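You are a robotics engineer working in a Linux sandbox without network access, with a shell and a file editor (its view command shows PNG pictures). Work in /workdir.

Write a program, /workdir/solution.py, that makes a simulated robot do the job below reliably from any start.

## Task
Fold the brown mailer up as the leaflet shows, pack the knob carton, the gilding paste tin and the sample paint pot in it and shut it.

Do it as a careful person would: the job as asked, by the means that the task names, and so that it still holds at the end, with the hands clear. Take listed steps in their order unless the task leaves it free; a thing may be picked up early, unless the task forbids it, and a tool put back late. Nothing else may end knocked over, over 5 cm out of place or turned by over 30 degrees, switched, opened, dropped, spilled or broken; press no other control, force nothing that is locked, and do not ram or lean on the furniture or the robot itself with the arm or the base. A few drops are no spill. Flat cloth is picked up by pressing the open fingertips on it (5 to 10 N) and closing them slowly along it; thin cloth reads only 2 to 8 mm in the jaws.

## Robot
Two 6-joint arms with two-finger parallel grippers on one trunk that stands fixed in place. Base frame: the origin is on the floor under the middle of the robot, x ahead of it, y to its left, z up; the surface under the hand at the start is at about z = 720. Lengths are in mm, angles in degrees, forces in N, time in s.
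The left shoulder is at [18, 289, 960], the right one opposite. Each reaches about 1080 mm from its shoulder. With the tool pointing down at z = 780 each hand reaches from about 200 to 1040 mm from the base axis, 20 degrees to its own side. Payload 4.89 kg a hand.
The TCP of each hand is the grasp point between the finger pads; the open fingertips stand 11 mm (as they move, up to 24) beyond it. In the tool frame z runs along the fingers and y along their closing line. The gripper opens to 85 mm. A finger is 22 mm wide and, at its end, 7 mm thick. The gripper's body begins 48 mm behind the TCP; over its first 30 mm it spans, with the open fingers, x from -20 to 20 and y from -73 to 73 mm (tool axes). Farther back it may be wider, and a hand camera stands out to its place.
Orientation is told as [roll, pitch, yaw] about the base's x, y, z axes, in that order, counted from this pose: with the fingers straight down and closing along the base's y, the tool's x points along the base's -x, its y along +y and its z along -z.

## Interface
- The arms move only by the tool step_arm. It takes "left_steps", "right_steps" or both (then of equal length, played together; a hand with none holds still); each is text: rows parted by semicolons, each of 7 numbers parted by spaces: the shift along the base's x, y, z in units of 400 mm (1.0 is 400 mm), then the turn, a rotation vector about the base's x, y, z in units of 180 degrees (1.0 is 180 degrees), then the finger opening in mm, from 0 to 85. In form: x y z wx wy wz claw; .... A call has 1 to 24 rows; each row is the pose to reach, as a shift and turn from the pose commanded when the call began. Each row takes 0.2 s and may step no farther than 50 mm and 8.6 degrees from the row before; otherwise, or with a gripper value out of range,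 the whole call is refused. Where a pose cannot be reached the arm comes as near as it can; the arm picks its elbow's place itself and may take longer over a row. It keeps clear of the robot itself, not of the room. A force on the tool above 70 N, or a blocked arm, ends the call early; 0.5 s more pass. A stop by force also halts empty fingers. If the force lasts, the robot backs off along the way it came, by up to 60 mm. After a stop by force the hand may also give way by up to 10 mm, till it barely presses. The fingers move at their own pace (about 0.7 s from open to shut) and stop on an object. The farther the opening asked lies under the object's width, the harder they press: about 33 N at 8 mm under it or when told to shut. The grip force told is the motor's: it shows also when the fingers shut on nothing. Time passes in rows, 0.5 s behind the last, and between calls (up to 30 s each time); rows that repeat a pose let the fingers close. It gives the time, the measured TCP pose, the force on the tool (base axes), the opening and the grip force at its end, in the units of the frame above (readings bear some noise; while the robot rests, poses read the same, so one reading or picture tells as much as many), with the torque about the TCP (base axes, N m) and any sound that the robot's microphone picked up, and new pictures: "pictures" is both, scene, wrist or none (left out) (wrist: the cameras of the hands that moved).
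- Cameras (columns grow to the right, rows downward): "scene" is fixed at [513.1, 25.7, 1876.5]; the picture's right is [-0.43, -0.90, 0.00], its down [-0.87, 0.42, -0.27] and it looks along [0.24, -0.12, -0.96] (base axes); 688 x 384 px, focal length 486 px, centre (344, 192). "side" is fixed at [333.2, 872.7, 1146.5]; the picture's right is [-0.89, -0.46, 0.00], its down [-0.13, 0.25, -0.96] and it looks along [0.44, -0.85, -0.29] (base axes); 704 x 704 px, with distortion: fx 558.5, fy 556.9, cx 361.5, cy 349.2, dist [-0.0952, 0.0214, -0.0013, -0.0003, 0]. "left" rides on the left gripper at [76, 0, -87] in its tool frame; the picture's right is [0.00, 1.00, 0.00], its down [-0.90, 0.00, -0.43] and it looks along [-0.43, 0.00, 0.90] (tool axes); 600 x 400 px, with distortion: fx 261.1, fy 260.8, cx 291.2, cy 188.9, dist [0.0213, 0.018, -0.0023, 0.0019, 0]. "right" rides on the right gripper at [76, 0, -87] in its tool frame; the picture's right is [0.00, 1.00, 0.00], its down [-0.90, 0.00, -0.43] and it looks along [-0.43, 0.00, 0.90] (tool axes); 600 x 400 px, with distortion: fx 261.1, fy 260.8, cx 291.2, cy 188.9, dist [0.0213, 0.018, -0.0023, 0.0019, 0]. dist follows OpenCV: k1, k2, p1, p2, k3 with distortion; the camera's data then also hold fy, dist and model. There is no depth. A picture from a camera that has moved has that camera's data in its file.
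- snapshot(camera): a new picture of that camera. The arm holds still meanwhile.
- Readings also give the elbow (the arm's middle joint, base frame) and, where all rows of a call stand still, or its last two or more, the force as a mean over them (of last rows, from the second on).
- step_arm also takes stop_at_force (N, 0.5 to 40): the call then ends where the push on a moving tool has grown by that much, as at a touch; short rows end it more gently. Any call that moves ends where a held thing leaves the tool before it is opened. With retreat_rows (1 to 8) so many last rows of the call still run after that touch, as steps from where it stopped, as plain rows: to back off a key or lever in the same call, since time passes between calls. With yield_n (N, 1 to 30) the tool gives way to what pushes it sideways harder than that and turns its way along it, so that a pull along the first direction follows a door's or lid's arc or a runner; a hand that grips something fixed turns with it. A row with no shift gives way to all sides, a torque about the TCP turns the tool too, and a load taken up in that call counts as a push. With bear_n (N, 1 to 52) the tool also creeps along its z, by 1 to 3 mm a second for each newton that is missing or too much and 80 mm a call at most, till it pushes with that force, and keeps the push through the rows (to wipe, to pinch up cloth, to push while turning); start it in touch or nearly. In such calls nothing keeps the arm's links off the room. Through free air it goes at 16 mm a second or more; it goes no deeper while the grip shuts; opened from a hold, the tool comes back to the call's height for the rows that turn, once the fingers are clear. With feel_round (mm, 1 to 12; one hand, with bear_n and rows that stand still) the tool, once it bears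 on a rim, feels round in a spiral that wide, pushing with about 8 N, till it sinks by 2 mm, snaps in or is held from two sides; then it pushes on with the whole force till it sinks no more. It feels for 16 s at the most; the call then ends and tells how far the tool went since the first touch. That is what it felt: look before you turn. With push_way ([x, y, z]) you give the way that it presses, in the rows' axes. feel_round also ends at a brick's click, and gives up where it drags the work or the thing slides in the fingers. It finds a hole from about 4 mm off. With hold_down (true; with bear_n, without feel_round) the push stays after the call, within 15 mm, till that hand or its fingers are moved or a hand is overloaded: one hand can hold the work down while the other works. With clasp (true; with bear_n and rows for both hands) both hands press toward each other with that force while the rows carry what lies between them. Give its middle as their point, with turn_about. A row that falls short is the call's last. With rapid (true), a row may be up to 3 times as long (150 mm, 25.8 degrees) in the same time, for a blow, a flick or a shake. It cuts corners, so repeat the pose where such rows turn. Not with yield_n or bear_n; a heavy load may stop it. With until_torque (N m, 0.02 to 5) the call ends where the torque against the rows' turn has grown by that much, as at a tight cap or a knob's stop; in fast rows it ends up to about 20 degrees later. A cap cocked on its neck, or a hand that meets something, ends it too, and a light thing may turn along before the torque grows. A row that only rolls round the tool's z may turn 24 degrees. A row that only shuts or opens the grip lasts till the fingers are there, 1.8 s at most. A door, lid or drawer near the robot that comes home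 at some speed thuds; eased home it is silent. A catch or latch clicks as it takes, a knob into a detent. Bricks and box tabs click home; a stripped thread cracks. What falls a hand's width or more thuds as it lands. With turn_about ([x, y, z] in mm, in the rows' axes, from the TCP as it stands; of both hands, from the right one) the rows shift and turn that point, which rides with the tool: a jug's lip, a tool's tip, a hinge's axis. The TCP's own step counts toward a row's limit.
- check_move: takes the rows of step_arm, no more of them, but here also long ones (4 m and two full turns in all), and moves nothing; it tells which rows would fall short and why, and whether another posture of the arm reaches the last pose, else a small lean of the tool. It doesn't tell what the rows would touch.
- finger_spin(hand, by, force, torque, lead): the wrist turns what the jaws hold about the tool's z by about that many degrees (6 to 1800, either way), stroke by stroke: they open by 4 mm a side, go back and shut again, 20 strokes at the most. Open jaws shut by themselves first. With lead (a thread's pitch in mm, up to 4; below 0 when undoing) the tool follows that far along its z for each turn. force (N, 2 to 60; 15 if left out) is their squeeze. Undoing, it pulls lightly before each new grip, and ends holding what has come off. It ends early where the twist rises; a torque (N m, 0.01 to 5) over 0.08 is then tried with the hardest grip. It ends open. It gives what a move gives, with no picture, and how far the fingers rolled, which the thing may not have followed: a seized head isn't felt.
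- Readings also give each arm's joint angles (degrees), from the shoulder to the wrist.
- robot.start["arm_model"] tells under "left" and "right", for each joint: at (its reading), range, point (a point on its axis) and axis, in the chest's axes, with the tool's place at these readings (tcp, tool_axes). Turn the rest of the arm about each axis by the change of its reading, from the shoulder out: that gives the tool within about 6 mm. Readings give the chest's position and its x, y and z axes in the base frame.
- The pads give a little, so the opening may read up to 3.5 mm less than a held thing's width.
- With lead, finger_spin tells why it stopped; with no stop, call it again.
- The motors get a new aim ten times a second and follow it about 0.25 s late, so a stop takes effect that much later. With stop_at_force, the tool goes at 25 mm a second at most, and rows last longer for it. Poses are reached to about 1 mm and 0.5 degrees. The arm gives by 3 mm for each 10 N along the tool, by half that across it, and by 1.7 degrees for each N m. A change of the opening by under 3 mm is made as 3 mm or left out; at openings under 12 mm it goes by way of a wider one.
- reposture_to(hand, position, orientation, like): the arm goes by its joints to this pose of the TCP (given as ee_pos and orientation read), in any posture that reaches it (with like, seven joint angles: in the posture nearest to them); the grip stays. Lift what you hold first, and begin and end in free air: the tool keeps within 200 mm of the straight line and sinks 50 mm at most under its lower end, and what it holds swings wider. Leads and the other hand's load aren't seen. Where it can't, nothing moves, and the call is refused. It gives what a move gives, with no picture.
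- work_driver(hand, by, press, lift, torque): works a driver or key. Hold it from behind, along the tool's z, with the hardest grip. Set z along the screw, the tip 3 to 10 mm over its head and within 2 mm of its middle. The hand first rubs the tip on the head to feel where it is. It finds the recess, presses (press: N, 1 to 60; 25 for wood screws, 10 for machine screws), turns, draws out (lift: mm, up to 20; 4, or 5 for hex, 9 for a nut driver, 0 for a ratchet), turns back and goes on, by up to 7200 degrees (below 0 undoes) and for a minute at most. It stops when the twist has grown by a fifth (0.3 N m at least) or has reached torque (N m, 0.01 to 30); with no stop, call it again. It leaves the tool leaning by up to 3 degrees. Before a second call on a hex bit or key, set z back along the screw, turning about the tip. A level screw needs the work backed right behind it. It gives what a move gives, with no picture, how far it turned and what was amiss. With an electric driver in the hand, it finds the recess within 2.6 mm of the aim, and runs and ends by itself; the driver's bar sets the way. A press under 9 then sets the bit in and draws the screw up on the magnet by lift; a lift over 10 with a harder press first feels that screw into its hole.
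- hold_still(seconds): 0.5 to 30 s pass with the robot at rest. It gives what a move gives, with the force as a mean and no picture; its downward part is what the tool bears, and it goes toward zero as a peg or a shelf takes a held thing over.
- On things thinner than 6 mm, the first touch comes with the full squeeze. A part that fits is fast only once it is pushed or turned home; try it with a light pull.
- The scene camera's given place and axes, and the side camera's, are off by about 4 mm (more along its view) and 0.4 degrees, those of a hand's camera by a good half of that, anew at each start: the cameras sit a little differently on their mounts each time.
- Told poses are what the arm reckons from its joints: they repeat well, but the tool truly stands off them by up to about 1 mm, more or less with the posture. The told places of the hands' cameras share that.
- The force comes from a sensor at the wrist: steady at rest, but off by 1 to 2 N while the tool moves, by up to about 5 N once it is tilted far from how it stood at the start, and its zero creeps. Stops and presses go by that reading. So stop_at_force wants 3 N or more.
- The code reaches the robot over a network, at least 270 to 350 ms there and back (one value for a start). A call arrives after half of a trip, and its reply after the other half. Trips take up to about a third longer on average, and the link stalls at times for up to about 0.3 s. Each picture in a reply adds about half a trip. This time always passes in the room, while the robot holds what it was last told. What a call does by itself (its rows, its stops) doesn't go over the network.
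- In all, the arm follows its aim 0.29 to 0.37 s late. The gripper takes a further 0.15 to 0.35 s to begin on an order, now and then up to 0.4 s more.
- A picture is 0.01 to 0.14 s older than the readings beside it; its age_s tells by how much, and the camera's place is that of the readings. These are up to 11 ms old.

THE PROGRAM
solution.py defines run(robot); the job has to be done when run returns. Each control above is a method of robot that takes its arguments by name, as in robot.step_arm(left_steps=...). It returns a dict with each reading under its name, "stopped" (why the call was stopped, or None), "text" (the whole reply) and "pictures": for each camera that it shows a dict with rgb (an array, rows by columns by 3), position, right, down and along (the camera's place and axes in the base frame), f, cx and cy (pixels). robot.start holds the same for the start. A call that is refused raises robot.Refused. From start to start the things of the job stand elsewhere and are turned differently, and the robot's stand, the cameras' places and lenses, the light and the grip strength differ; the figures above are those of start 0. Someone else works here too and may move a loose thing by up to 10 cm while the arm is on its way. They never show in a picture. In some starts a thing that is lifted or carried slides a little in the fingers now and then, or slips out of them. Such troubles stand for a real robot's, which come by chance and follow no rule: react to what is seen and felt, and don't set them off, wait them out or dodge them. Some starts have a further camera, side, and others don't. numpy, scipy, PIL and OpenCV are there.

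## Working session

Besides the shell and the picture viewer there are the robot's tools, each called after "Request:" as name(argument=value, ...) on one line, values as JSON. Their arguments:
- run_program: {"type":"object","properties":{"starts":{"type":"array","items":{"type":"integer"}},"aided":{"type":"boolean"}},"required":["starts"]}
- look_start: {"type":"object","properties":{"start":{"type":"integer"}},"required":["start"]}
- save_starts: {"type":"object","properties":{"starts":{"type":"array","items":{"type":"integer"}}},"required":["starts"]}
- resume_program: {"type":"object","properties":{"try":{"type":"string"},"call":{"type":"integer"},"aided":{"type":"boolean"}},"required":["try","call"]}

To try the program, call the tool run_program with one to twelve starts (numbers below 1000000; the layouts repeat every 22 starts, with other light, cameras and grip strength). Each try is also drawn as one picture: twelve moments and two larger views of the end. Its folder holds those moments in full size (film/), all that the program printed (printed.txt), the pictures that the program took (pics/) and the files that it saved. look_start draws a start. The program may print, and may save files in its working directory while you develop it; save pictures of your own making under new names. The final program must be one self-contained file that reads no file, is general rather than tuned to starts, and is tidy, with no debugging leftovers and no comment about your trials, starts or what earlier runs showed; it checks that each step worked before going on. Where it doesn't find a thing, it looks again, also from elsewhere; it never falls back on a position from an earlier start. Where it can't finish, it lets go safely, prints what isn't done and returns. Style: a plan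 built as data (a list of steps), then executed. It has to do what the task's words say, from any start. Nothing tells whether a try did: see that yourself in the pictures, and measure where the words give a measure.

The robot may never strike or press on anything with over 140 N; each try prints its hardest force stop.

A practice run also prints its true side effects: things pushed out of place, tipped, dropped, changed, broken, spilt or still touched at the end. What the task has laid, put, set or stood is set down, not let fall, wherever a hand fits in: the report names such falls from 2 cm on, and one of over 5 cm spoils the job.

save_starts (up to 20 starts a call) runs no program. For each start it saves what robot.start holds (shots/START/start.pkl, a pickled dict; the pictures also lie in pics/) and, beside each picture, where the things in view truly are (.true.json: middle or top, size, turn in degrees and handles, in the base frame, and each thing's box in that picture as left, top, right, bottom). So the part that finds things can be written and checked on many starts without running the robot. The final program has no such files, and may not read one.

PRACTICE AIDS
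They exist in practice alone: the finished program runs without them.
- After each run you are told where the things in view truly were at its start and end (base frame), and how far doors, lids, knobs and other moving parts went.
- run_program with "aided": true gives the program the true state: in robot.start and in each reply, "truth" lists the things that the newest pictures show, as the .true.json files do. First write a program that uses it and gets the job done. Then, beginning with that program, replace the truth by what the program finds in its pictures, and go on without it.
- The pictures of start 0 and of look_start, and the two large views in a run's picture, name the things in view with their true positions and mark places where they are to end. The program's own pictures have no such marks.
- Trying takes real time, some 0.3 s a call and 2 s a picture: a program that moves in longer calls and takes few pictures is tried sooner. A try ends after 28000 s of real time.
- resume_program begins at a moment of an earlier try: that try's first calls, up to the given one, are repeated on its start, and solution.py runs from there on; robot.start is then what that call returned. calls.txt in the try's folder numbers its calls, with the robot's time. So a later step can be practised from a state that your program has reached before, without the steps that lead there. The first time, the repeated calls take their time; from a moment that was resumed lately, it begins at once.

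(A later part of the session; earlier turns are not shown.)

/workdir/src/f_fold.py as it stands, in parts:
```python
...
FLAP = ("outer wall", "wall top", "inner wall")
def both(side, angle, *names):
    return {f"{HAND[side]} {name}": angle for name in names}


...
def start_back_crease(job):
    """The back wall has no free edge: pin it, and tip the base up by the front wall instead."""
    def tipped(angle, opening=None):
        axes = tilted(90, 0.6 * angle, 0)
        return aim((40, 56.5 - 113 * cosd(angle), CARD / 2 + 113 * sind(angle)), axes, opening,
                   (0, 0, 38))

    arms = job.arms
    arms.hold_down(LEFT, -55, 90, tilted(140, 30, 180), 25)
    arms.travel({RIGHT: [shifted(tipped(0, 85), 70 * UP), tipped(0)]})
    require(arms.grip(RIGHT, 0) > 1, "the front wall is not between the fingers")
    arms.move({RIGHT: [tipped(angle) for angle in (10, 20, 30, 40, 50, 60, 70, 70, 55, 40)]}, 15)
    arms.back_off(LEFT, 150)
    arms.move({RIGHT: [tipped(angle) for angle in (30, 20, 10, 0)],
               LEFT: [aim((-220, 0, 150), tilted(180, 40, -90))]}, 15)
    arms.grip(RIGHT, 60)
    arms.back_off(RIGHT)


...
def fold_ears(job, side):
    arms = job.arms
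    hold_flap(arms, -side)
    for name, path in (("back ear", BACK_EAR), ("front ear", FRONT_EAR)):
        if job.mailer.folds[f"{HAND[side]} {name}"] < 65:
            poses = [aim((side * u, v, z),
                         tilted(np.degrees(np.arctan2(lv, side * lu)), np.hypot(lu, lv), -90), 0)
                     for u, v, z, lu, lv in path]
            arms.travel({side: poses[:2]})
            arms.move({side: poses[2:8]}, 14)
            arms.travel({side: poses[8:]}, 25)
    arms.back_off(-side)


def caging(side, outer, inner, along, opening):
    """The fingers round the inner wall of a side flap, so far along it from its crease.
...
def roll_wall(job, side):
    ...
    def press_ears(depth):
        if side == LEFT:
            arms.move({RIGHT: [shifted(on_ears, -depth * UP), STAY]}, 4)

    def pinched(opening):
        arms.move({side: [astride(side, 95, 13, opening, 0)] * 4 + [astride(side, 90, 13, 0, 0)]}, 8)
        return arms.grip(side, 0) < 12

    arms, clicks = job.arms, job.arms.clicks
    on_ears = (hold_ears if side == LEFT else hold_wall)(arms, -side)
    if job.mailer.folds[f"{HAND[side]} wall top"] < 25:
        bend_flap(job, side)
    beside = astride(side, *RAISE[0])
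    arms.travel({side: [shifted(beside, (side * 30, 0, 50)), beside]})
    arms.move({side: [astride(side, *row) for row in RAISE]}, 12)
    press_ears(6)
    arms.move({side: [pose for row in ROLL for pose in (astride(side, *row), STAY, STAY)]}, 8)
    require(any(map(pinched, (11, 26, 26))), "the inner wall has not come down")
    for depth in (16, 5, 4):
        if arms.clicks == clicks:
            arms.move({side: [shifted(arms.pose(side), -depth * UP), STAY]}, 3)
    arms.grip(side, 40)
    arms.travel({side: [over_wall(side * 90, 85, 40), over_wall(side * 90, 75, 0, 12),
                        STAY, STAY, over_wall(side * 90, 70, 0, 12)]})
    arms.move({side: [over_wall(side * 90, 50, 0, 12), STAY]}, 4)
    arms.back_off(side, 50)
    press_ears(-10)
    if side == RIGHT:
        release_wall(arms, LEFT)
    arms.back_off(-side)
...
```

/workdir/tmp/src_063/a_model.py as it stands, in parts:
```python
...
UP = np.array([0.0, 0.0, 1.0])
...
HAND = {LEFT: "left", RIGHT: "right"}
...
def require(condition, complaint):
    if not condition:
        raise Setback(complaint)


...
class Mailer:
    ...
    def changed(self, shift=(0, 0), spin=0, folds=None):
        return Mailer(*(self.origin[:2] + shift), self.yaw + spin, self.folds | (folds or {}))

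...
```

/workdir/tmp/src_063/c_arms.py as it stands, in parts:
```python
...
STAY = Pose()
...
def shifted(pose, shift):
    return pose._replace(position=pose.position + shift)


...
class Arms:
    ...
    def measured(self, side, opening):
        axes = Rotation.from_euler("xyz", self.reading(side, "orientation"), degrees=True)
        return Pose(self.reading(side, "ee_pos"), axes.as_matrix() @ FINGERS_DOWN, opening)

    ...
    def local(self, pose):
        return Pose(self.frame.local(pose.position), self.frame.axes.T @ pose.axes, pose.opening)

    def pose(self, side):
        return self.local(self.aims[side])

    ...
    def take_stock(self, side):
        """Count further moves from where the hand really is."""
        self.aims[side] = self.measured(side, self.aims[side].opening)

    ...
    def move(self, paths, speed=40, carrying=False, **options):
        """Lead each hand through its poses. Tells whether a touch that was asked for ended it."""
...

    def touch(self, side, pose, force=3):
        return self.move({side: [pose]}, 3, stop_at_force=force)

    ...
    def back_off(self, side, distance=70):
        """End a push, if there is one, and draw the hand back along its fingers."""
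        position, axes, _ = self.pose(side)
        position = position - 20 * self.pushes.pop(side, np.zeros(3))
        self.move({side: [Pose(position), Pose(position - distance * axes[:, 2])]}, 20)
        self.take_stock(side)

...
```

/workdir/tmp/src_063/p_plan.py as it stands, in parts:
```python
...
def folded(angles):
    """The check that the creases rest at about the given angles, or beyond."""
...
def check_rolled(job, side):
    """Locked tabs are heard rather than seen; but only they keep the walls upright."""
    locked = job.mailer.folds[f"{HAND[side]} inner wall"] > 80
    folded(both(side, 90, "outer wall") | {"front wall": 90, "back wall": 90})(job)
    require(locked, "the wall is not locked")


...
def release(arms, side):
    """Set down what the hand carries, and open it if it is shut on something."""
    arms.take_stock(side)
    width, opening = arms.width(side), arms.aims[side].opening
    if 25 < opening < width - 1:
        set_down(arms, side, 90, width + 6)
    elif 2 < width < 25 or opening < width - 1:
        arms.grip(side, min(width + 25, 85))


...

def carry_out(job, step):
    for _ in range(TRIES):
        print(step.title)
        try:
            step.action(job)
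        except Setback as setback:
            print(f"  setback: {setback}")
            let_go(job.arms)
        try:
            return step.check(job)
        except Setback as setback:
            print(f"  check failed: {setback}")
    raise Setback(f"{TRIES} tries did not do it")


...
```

```bash
cd /workdir && cat src/b_vision.py; cat tmp/dev.py; cat tmp/res.py; cat tmp/build.sh
```

```text
# ---------------------------------------------------------------- seeing the mailer

CARD_WARMTH = 0.33  # log(red / blue) of the card, over that of the grey table
BENCH = ((400, 900), (-650, 420))  # the part of the table that is searched, in x and y


def finger_mask(opening):
    """The part of a hand camera's picture that the fingers take up."""
    right = [(36 + 1.25 * opening, 198), (58 + 1.6 * opening, 248), (320, 362 - 0.5 * opening),
             (320, 420)]
    return np.int32(symmetric(right)) + (292, 0)


class View:
    """One picture, freed of distortion, with its colours judged against the table's."""

    def __init__(self, picture, opening=None):
        self.lens = np.array([[picture["f"], 0, picture["cx"]],
                              [0, picture.get("fy", picture["f"]), picture["cy"]], [0, 0, 1]])
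        self.told_position = np.array(picture["position"], float)
        self.told_axes = np.array([picture[key] for key in ("right", "down", "along")], float)
        self.remount(np.zeros(6))
        distortion = np.array(picture.get("dist", [0] * 5), float)
        rgb = np.asarray(picture["rgb"], np.float32)
        self.rgb = cv2.undistort(rgb, self.lens, distortion)
        clear = cv2.undistort(np.ones(rgb.shape[:2], np.float32), self.lens, distortion)
        if opening is not None:
            cv2.fillPoly(clear, [finger_mask(opening)], 0)
        self.clear = clear > 0.99
        self.colour = np.log(cv2.GaussianBlur(self.rgb, (0, 0), 0.8) + 4)
        self.colour -= self.table_colour()
        warmth = self.colour[..., 0] - self.colour[..., 2]
        greyish = (warmth > -0.2) & (self.colour.mean(axis=2) > np.log(0.38))
        card = np.clip((warmth - 0.55 * CARD_WARMTH) / 0.1, -1, 1)
        self.card = (card * self.clear * ((card > 0) | greyish)).astype(np.float32)
        self.cloth = (self.clear & (warmth < -0.35)).astype(np.float32)

    def remount(self, error):
        """Correct the camera's told place by a shift and a turn in its own axes."""
        self.position = self.told_position + error[:3] @ self.told_axes
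        self.axes = cv2.Rodrigues(np.radians(error[3:]))[0] @ self.told_axes

    def project(self, points):
        seen = (points - self.position) @ self.axes.T @ self.lens.T
        return seen[..., :2] / np.maximum(seen[..., 2:], 1.0)

    def cast(self, points, z):
        """Where the lines of sight through the points meet the level z."""
        rays = points - self.position
        return self.position + rays * (z - self.position[2]) / np.minimum(rays[:, 2:], -20)

    @staticmethod
    def sample(image, pixels):
        """The image between its pixels; zero outside it."""
        where = [pixels[..., 1], pixels[..., 0]]
        if image.ndim == 2:
            return map_coordinates(image, where, order=1, output=np.float32)
        return np.stack([map_coordinates(image[..., k], where, order=1) for k in range(3)], -1)

    def table_colour(self):
        """The log colour of the table: the least warm of the large, lit areas on the bench."""
        pixels = self.project(grid(*BENCH, 6, TABLE)).reshape(-1, 2)
        colours = self.sample(self.colour, pixels[self.sample(self.clear, pixels) > 0.99])
        require(len(colours) > 100, "the table is not in view")
        light = colours.mean(axis=1)
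        colours = colours[light > np.percentile(light, 80) - 0.45]
        warmth = colours[:, 0] - colours[:, 2]
        levels = np.arange(-0.4, 1.2, 0.01)
        votes = (np.abs(warmth - levels[:, None]) < 0.03).sum(axis=1)
        level = levels[np.argmax(votes > 0.45 * votes.max())]
        return np.median(colours[np.abs(warmth - level - 0.03) < 0.06], axis=0)

    def silhouette(self, mailer):
        mask = np.zeros(self.card.shape, np.uint8)
        for corners in mailer.faces():
            pixels = np.clip(self.project(corners), -5000, 5000)
            cv2.fillConvexPoly(mask, cv2.convexHull(np.int32(pixels * 16)), 1, shift=4)
        return mask

    def agreement(self, mailer):
        """Card-coloured pixels that the mailer would cover, less table-coloured ones."""
        return cv2.mean(self.card * self.silhouette(mailer))[0] * self.card.size

    def outline(self, mailer):
        """The rim points in the picture, moved out by the card's thickness, and their normals."""
        points, outward, normal = mailer.rims()
        pixels = self.project(points)
        across = (self.project(points + np.cross(normal, outward)) - pixels)[:, ::-1] * (1, -1)
        across /= np.linalg.norm(across, axis=1, keepdims=True) + 1e-9
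        across *= np.sign(((self.project(points + outward) - pixels) * across).sum(1))[:, None]
        thickness = np.abs(((self.project(points + normal * CARD / 2) - pixels) * across).sum(1))
        return pixels + across * thickness[:, None], across

    def edges(self, mailer, span):
        """Search across the mailer's expected silhouette for the step from card to table.

        Gives the rim points that found one, where, their normals, and how many were tried.
        """
        pixels, across = self.outline(mailer)
        mask = self.silhouette(mailer)
        tried = np.ones(len(pixels), bool)
        for distance in (2.5, 6):
            tried &= self.sample(mask, pixels + across * distance) < 0.3
        for distance in (-4, 4):
            tried &= np.abs(self.sample(self.card, pixels + across * distance)) > 0.05
        index = np.flatnonzero(tried)
        pixels, across = pixels[index, None], across[index, None]
        offsets = np.arange(-span - 3, span + 3.1, 0.5)
        profile = self.sample(self.card, pixels + across * offsets[:, None])
        profile = uniform_filter1d(profile, 5, axis=1)
        step = np.minimum(profile[:, :-12], 1) - profile[:, 12:]
        sharp = profile[:, 4:-8] - profile[:, 8:-4]
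        best = np.argmax(step + 0.5 * sharp - 0.3 * np.abs(offsets[6:-6]) / span, axis=1)
        pixels = pixels + across * offsets[6:-6][best][:, None, None]
        colours = self.sample(self.rgb, pixels + across * np.arange(-4, 4.1, 0.5)[:, None])
        inside, outside = colours[:, :2].mean(1), colours[:, -2:].mean(1)
        share = np.einsum("nkc,nc->nk", colours - outside[:, None], inside - outside)
        share = np.clip(share / (((inside - outside) ** 2).sum(1)[:, None] + 1), 0, 1)
        found = pixels[:, 0] + across[:, 0] * (share[:, 2:-2].sum(1) * 0.5 - 3.25)[:, None]
        good = step[np.arange(len(best)), best] > 1.3
        return index[good], found[good], across[good, 0], len(index)


def grid(xs, ys, pitch, z):
    x, y = np.meshgrid(np.arange(*xs, pitch), np.arange(*ys, pitch), indexing="ij")
    return np.dstack([x, y, np.full(x.shape, z)])


def search_place(views, mailer, spins, pitch=4):
    """The place and turn in which the mailer best covers what is card-coloured."""
    places = grid((150, 1250), (-800, 700), pitch, TABLE + CARD)
    seen = np.array([view.sample(view.card, view.project(places)) for view in views])
    evidence = (seen.sum(0) / np.maximum((seen != 0).sum(0), 1)).astype(np.float32)
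    half, best = 300 // pitch, (-np.inf, None)
    for spin in spins:
        shape = np.zeros((2 * half + 1,) * 2, np.float32)
        for corners in mailer.changed(spin=spin).faces():
            corners = views[0].cast(corners, TABLE + CARD) - mailer.origin
            outline = np.int32((corners[:, 1::-1] / pitch + half) * 16)
            cv2.fillConvexPoly(shape, cv2.convexHull(outline), 1, shift=4)
        template = 2 * shape - cv2.dilate(shape, np.ones((13, 13), np.uint8))
        scores = cv2.matchTemplate(evidence, template, cv2.TM_CCORR)
        row, column = np.unravel_index(scores.argmax(), scores.shape)
        if scores.max() > best[0]:
            shift = places[row + half, column + half] - mailer.origin
            best = (scores.max(), mailer.changed(shift[:2], spin))
    return best[1]


def search_folds(view, mailer, names):
    """Try each doubtful crease at all angles and keep the one that explains the picture."""
    for name in [*names] * 2:
        trials = [mailer] + [mailer.changed(folds={name: angle}) for angle in range(0, 101, 5)]
        mailer = max(trials, key=lambda trial: view.agreement(trial) + 60 * (trial is mailer))
    return mailer


def fit_mailer(views, mailer, loose=(), mount=None, spans=(14, 8, 4, 2, 2)):
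    """Fit the mailer's place and its loose creases to the edges in the views.

    With a mount error given, that is fitted as well. Gives the mailer, the mount error and the
    share of the expected silhouette that was found where the fit puts it.
    """
    def trial(x):
        for view in views if mount is not None else ():
            view.remount(x[-6:])
        return mailer.changed(x[:2], x[2], {name: mailer.folds[name] + change
                                            for name, change in zip(loose, x[3:])})

    def misses(x):
        moved = trial(x)
        return np.concatenate([((view.outline(moved)[0][index] - found) * across).sum(1)
                               for view, (index, found, across, _) in zip(views, edges)])

    spread = [30, 30, 10] + [4] * len(loose) + ([] if mount is None else [1] * 3 + [0.1] * 3)
    stiffness = 1 / np.array(spread, float) ** 2
    x = np.r_[np.zeros(3 + len(loose)), [] if mount is None else mount]
    for span in spans:
        edges = [view.edges(trial(x), span) for view in views]
        miss = misses(x)
        slopes = np.column_stack([(misses(x + 0.05 * e) - miss) / 0.05 for e in np.eye(len(x))])
        change = np.zeros(len(x))
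        for _ in range(6):
            weighted = slopes.T / (1 + ((miss + slopes @ change) / (0.3 * span)) ** 2)
            change = -np.linalg.solve(weighted @ slopes + np.diag(stiffness),
                                      weighted @ miss + stiffness * x)
        x = x + change
    share = (np.abs(misses(x)) < 1.6).sum() / max(sum(edge[3] for edge in edges), 40)
    return trial(x), x[-6:], share


# ---------------------------------------------------------------- seeing the goods

Top = namedtuple("Top", "width length height dark")  # a round top has no length
Sighting = namedtuple("Sighting", "score place azimuth")


def top_outline(top):
    if top.length is None:
        return [top.width / 2 * heading(azimuth)[:2] for azimuth in range(0, 360, 6)]
    return symmetric([(top.length / 2, -top.width / 2), (top.length / 2, top.width / 2)])


def find_top(view, top, floor, middle, radius, pitch):
    """The best match near middle for a good's top: by its outline, and a little by its tone."""
    half = int(40 / pitch)
    places = grid(*[(c - radius - 40, c + radius + 40) for c in middle[:2]], pitch,
                  TABLE + floor + top.height)
    pixels = view.project(places)
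    colour = view.sample(view.colour, pixels)
    dx, dy = np.gradient(cv2.GaussianBlur(colour, (0, 0), 0.8), axis=(0, 1))
    strength = (dx * dx + dy * dy).sum(2) + 0.05 ** 2
    clear = cv2.erode(view.sample(view.clear, pixels), np.ones((5, 5))) > 0.99
    tone = np.clip((colour[..., 2] - np.log(0.55)) / 0.2, -1, 1) * (-1 if top.dark else 1)
    features = np.dstack([(dx * dx - dy * dy).sum(2) / strength, 2 * (dx * dy).sum(2) / strength,
                          tone, np.sqrt(strength)]) * clear[..., None]
    points, normals = rim_points(top_outline(top), pitch)
    best = None
    for azimuth in np.arange(0, 180, 2 * pitch) if top.length else [0]:
        axes = turn(UP, azimuth)[:2, :2]
        nx, ny = (normals @ axes.T).T
        template = np.zeros((2 * half + 1, 2 * half + 1, 4), np.float32)
        for channel, scale, weight in ((0, 1, nx * nx - ny * ny), (1, 1, 2 * nx * ny),
                                       (2, 0.8, 0.15), (3, 1, 0.3)):
            cells = np.rint(scale * points @ axes.T / pitch + half).astype(int)
            np.add.at(template, (*cells.T, channel), weight / len(points))
        scores = cv2.matchTemplate(features.astype(np.float32), template, cv2.TM_CCORR)
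        row, column = np.unravel_index(scores.argmax(), scores.shape)
        if best is None or scores.max() > best.score:
            best = Sighting(scores.max(), places[row + half, column + half] - top.height * UP, azimuth)
    return best


# ======== development hooks ========
import time as _time, pickle as _pickle
_T0 = _time.time(); np.set_printoptions(suppress=True)
def _log(*a):
    with open('log.txt', 'a') as f: _print(*a, file=f)
_print = print
def print(*a, **k):
    _print(*a, **k); _log('##', *a)
def _abbr(n): return ''.join(w[0] for w in n.split())
_PIV={'back wall':(0,56.5),'front wall':(0,-56.5),'left outer wall':(-93.3,0),'right outer wall':(93.3,0),'brown mailer':(0,0)}
def _truth(reply): return {t['name'].replace('brown mailer ', ''): t for t in reply.get('truth') or []}
def _true_frame(T):
    A=np.array([_PIV[n] for n in _PIV if n in T]); B=np.array([T[n].get('pivot',T[n]['centre'])[:2] for n in _PIV if n in T])
    if len(A)==0: return None
    a=A-A.mean(0); q=B-B.mean(0)
    yaw=np.degrees(np.arctan2((a[:,0]*q[:,1]-a[:,1]*q[:,0]).sum(),(a*q).sum()))
    if len(A)<3:
        if 'brown mailer' not in T: return None
        yaw=T['brown mailer']['yaw']
    c=B.mean(0)-turn(UP,yaw)[:2,:2]@A.mean(0)
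    return Mailer(*c,yaw,{('tuck' if n=='tuck flap' else n.replace('lid wing','wing')):t['now'] for n,t in T.items() if 'now' in t})
def _folds(m): return ' '.join('%s=%.0f'%(_abbr(n),a) for n,a in m.folds.items() if abs(a)>1.5)
def _ears(T,m):
    o=''
    for n,t in T.items():
        if n.endswith(' ear') and t['now']>70:
            u,v,z=m.local(np.array(t['centre'])); o+=' %s%s:%.0f'%(n[0].upper(),n.split()[1][0].upper(),90-1.0*(np.degrees(np.arctan2(z-1.5,56.5-abs(v)))-47.2))
    return o
class _Spy:
    def __init__(s, robot): s.r=robot; s.start=robot.start; s.Refused=robot.Refused; s.n=0; s.shot=robot.start; s.time=0
    def snapshot(s, camera):
        s.n+=1; r=s.r.snapshot(camera=camera); _log(s.n,'snapshot',camera)
        if camera=='right': s.shot=r
        return r
    def hold_still(s, **k): s.n+=1; return s.r.hold_still(**k)
    def step_arm(s, **k):
        s.n+=1; L=s.r.step_arm(**k); F=_JOB.arms.frame; s.time=L['time']; o=[]
        for h in ('left','right'):
            if h+'_steps' in k: o.append('%s %s F%s w%.1f/%.0f'%(h[0],np.round(F.local(np.array(L[h+'_ee_pos'])),1),np.round(np.array(L[h+'_contact_force'])@F.axes),L[h+'_gripper_width'],L[h+'_grasp_force']))
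        m=_true_frame(_truth(L))
        extra=[l[:170] for l in L['text'].split('\n') if l and not any(l.startswith(x) for x in('time','left_','right_','chest','left j','right j','stops so','stopped in'))]
        _log(s.n,'t%.0f/%.0f'%(L['time'],_time.time()-_T0),*o,(L['stopped'] or '').replace('the force on the tool','F').replace('stopped in ','').replace(' hand','')[:44],*extra,'' if m is None else '| %s %.1f %s'%(np.round(F.local(m.origin)[:2],1),wrap(m.yaw-F.yaw),_folds(m)+_ears(_truth(L),m)))
        return L
def _compare(tag, job):
    e=job.mailer; m=_true_frame(_truth(job.arms.robot.shot))
    _log('   LOOK',tag,'c%d'%job.arms.robot.n,np.round(e.origin[:2],1),round(e.yaw,1),'share %.2f'%_SHARE[0],_folds(e))
    if m is not None: _log('   TRUE err',np.round(m.local(e.origin)[:2],1),round(wrap(e.yaw-m.yaw),2),_folds(m))
    _pickle.dump((e.origin,e.yaw,e.folds,job.mount),open('state_%03d.pkl'%job.arms.robot.n,'wb'))
_SHARE=[0]
_fit=fit_mailer
def fit_mailer(*a,**k):
    r=_fit(*a,**k); _SHARE[0]=r[2]; return r
_look=Job.look
def _look2(job,*a,**k):
    try: return _look(job,*a,**k)
    finally: _compare('look',job)
Job.look=_look2
_top=find_top
def find_top(view,top,floor,middle,radius,pitch):
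    s=_top(view,top,floor,middle,radius,pitch); n=[g.name for g in GOODS if g.top==top]; t=_truth(_JOB.arms.robot.shot).get(n[0]) if n else None
    _log('   TOP',n,'floor',floor,'r',radius,'%.2f'%s.score,np.round(s.place),'az %.0f'%s.azimuth,'' if t is None else 'err %s true z %.0f yaw %.0f'%(np.round(s.place[:2]-t['centre'][:2]),t['centre'][2],t['yaw'])); return s
_find=find_blank
def find_blank(job):
    v=_find(job); _compare('find',job); _log('   CLOTH',cloth_on(job.mailer,v)); return v
_init=Job.__init__
def _init2(job,robot):
    global _JOB; _JOB=job; _init(job,robot)
    if RESUME and robot.start['time']>1:
        key=min(RESUME,key=lambda t:abs(t-robot.start['time'])); robot.n,o,yaw,folds,mount=RESUME[key]; job.mailer=job.arms.frame=Mailer(o[0],o[1],yaw,folds); job.mount=np.array(mount)
        for side in HAND: job.arms.aims[side]=job.arms.aims[side]._replace(opening=0)
Job.__init__=_init2
_carry=carry_out
def carry_out(job,step):
    _log('STEP',step.title,'after call',job.arms.robot.n)
    _carry(job,step)
    if step.check is calibrate: _compare('calib',job); _log('   mount',np.round(job.mount,2))
_run=run
def run(robot):
    PLAN[:]=PLAN[FIRST:LAST] if robot.start['time']>1 or not RESUME else PLAN[:LAST0]
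    spy=_Spy(robot); _run(spy); AFTER(_JOB); _print('sim %.0f real %.0f calls %d'%(spy.time,_time.time()-_T0,spy.n))
RESUME=None; FIRST=0; LAST=None; LAST0=None
def AFTER(job): pass
"""res.py FIRST LAST run_dir[:call] ...   -> dev build that resumes at PLAN[FIRST]; prints the call numbers"""
import sys,re,pickle,subprocess,glob
first,last=int(sys.argv[1]),sys.argv[2]
G={}; exec(''.join(open(f).read() for f in sorted(glob.glob('/workdir/src/[a-p]_*.py'))),G); title=G['PLAN'][first].title; R={}; extra=''
for a in sys.argv[3:]:
    if '=' in a or a.startswith('exec'): extra+='\n'+a; continue
    d,_,c=a.partition(':'); d=glob.glob('/workdir/runs/'+d)[0]
    c=int(c) if c else int(re.search(r'STEP %s after call (\d+)'%re.escape(title),open(d+'/log.txt').read())[1])
    f=max(x for x in glob.glob(d+'/state_*.pkl') if int(x[-7:-4])<=c)
    o,yaw,folds,mount=pickle.load(open(f,'rb')); t=float([l for l in open(d+'/calls.txt') if l.split()[0]==str(c)][0].split()[1])
    R[t]=(c,[round(float(x),2) for x in o],round(float(yaw),2),{k:round(float(v),1) for k,v in folds.items()},[round(float(x),3) for x in mount]); print(d.split('/')[-1],'call',c,'t',t,f[-13:])
subprocess.run(['/workdir/tmp/build.sh','dev','FIRST=%d; LAST=%s; RESUME=%r%s'%(first,last,R,extra)])
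#!/bin/bash
# build.sh            -> clean program;  build.sh dev "extra python" -> with hooks
cd /workdir; cat src/[a-p]_*.py > solution.py
if [ "$1" = dev ]; then cat tmp/dev.py >> solution.py; echo "$2" >> solution.py; fi
python3 -m pyflakes solution.py 2>/dev/null; python3 -c "import ast;ast.parse(open('solution.py').read())"; wc -l solution.py
```

```bash
cd /workdir && cp -r src tmp/src_066 && python3 - <<'E'
import re
def sub(f,a,b):
    s=open(f).read(); assert s.count(a)==1,(f,a,s.count(a)); open(f,'w').write(s.replace(a,b))
sub('src/c_arms.py','''    def touch(self, side, pose, force=3):''','''    def ease(self, side):
        """Stop pressing, so that the hand does not leap forward once it is free."""
        here = self.measured(side, self.aims[side].opening)
        self.move({side: [self.local(here), STAY]}, 10)

    def touch(self, side, pose, force=3):''')
sub('src/f_fold.py','''    arms, clicks = job.arms, job.arms.clicks
''','''    arms = job.arms
''')
sub('src/f_fold.py','''        if arms.clicks == clicks:
            arms.move({side: [shifted(arms.pose(side), -depth * UP), STAY]}, 3)
''','''        if not arms.clicks:
            arms.move({side: [shifted(arms.pose(side), -depth * UP), STAY]}, 3)
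    arms.ease(side)
''')
sub('src/f_fold.py','''    arms.back_off(-side)
    require(arms.clicks > clicks, "the tabs have not clicked in")
    job.mailer = job.mailer.changed(folds=both(side, 90, *FLAP, "front ear", "back ear"))
''','''    arms.back_off(-side)
''')
sub('src/p_plan.py','''    locked = job.mailer.folds[f"{HAND[side]} inner wall"] > 80
    folded(both(side, 90, "outer wall") | {"front wall": 90, "back wall": 90})(job)
    require(locked, "the wall is not locked")
''','''    if job.arms.clicks:
        job.mailer = job.mailer.changed(folds=both(side, 90, *FLAP, "front ear", "back ear"))
    folded(both(side, 90, "outer wall") | {"front wall": 90, "back wall": 90})(job)
    require(job.arms.clicks, "the tabs have not clicked in")
''')
sub('src/p_plan.py','''    arms.take_stock(side)
    width, opening''','''    arms.ease(side)
    width, opening''')
sub('src/p_plan.py','''def carry_out(job, step):
''','''def carry_out(job, step):
    job.arms.clicks = 0
''')
E
tmp/build.sh dev "TRIES=3"
```

```text
1409 solution.py
```

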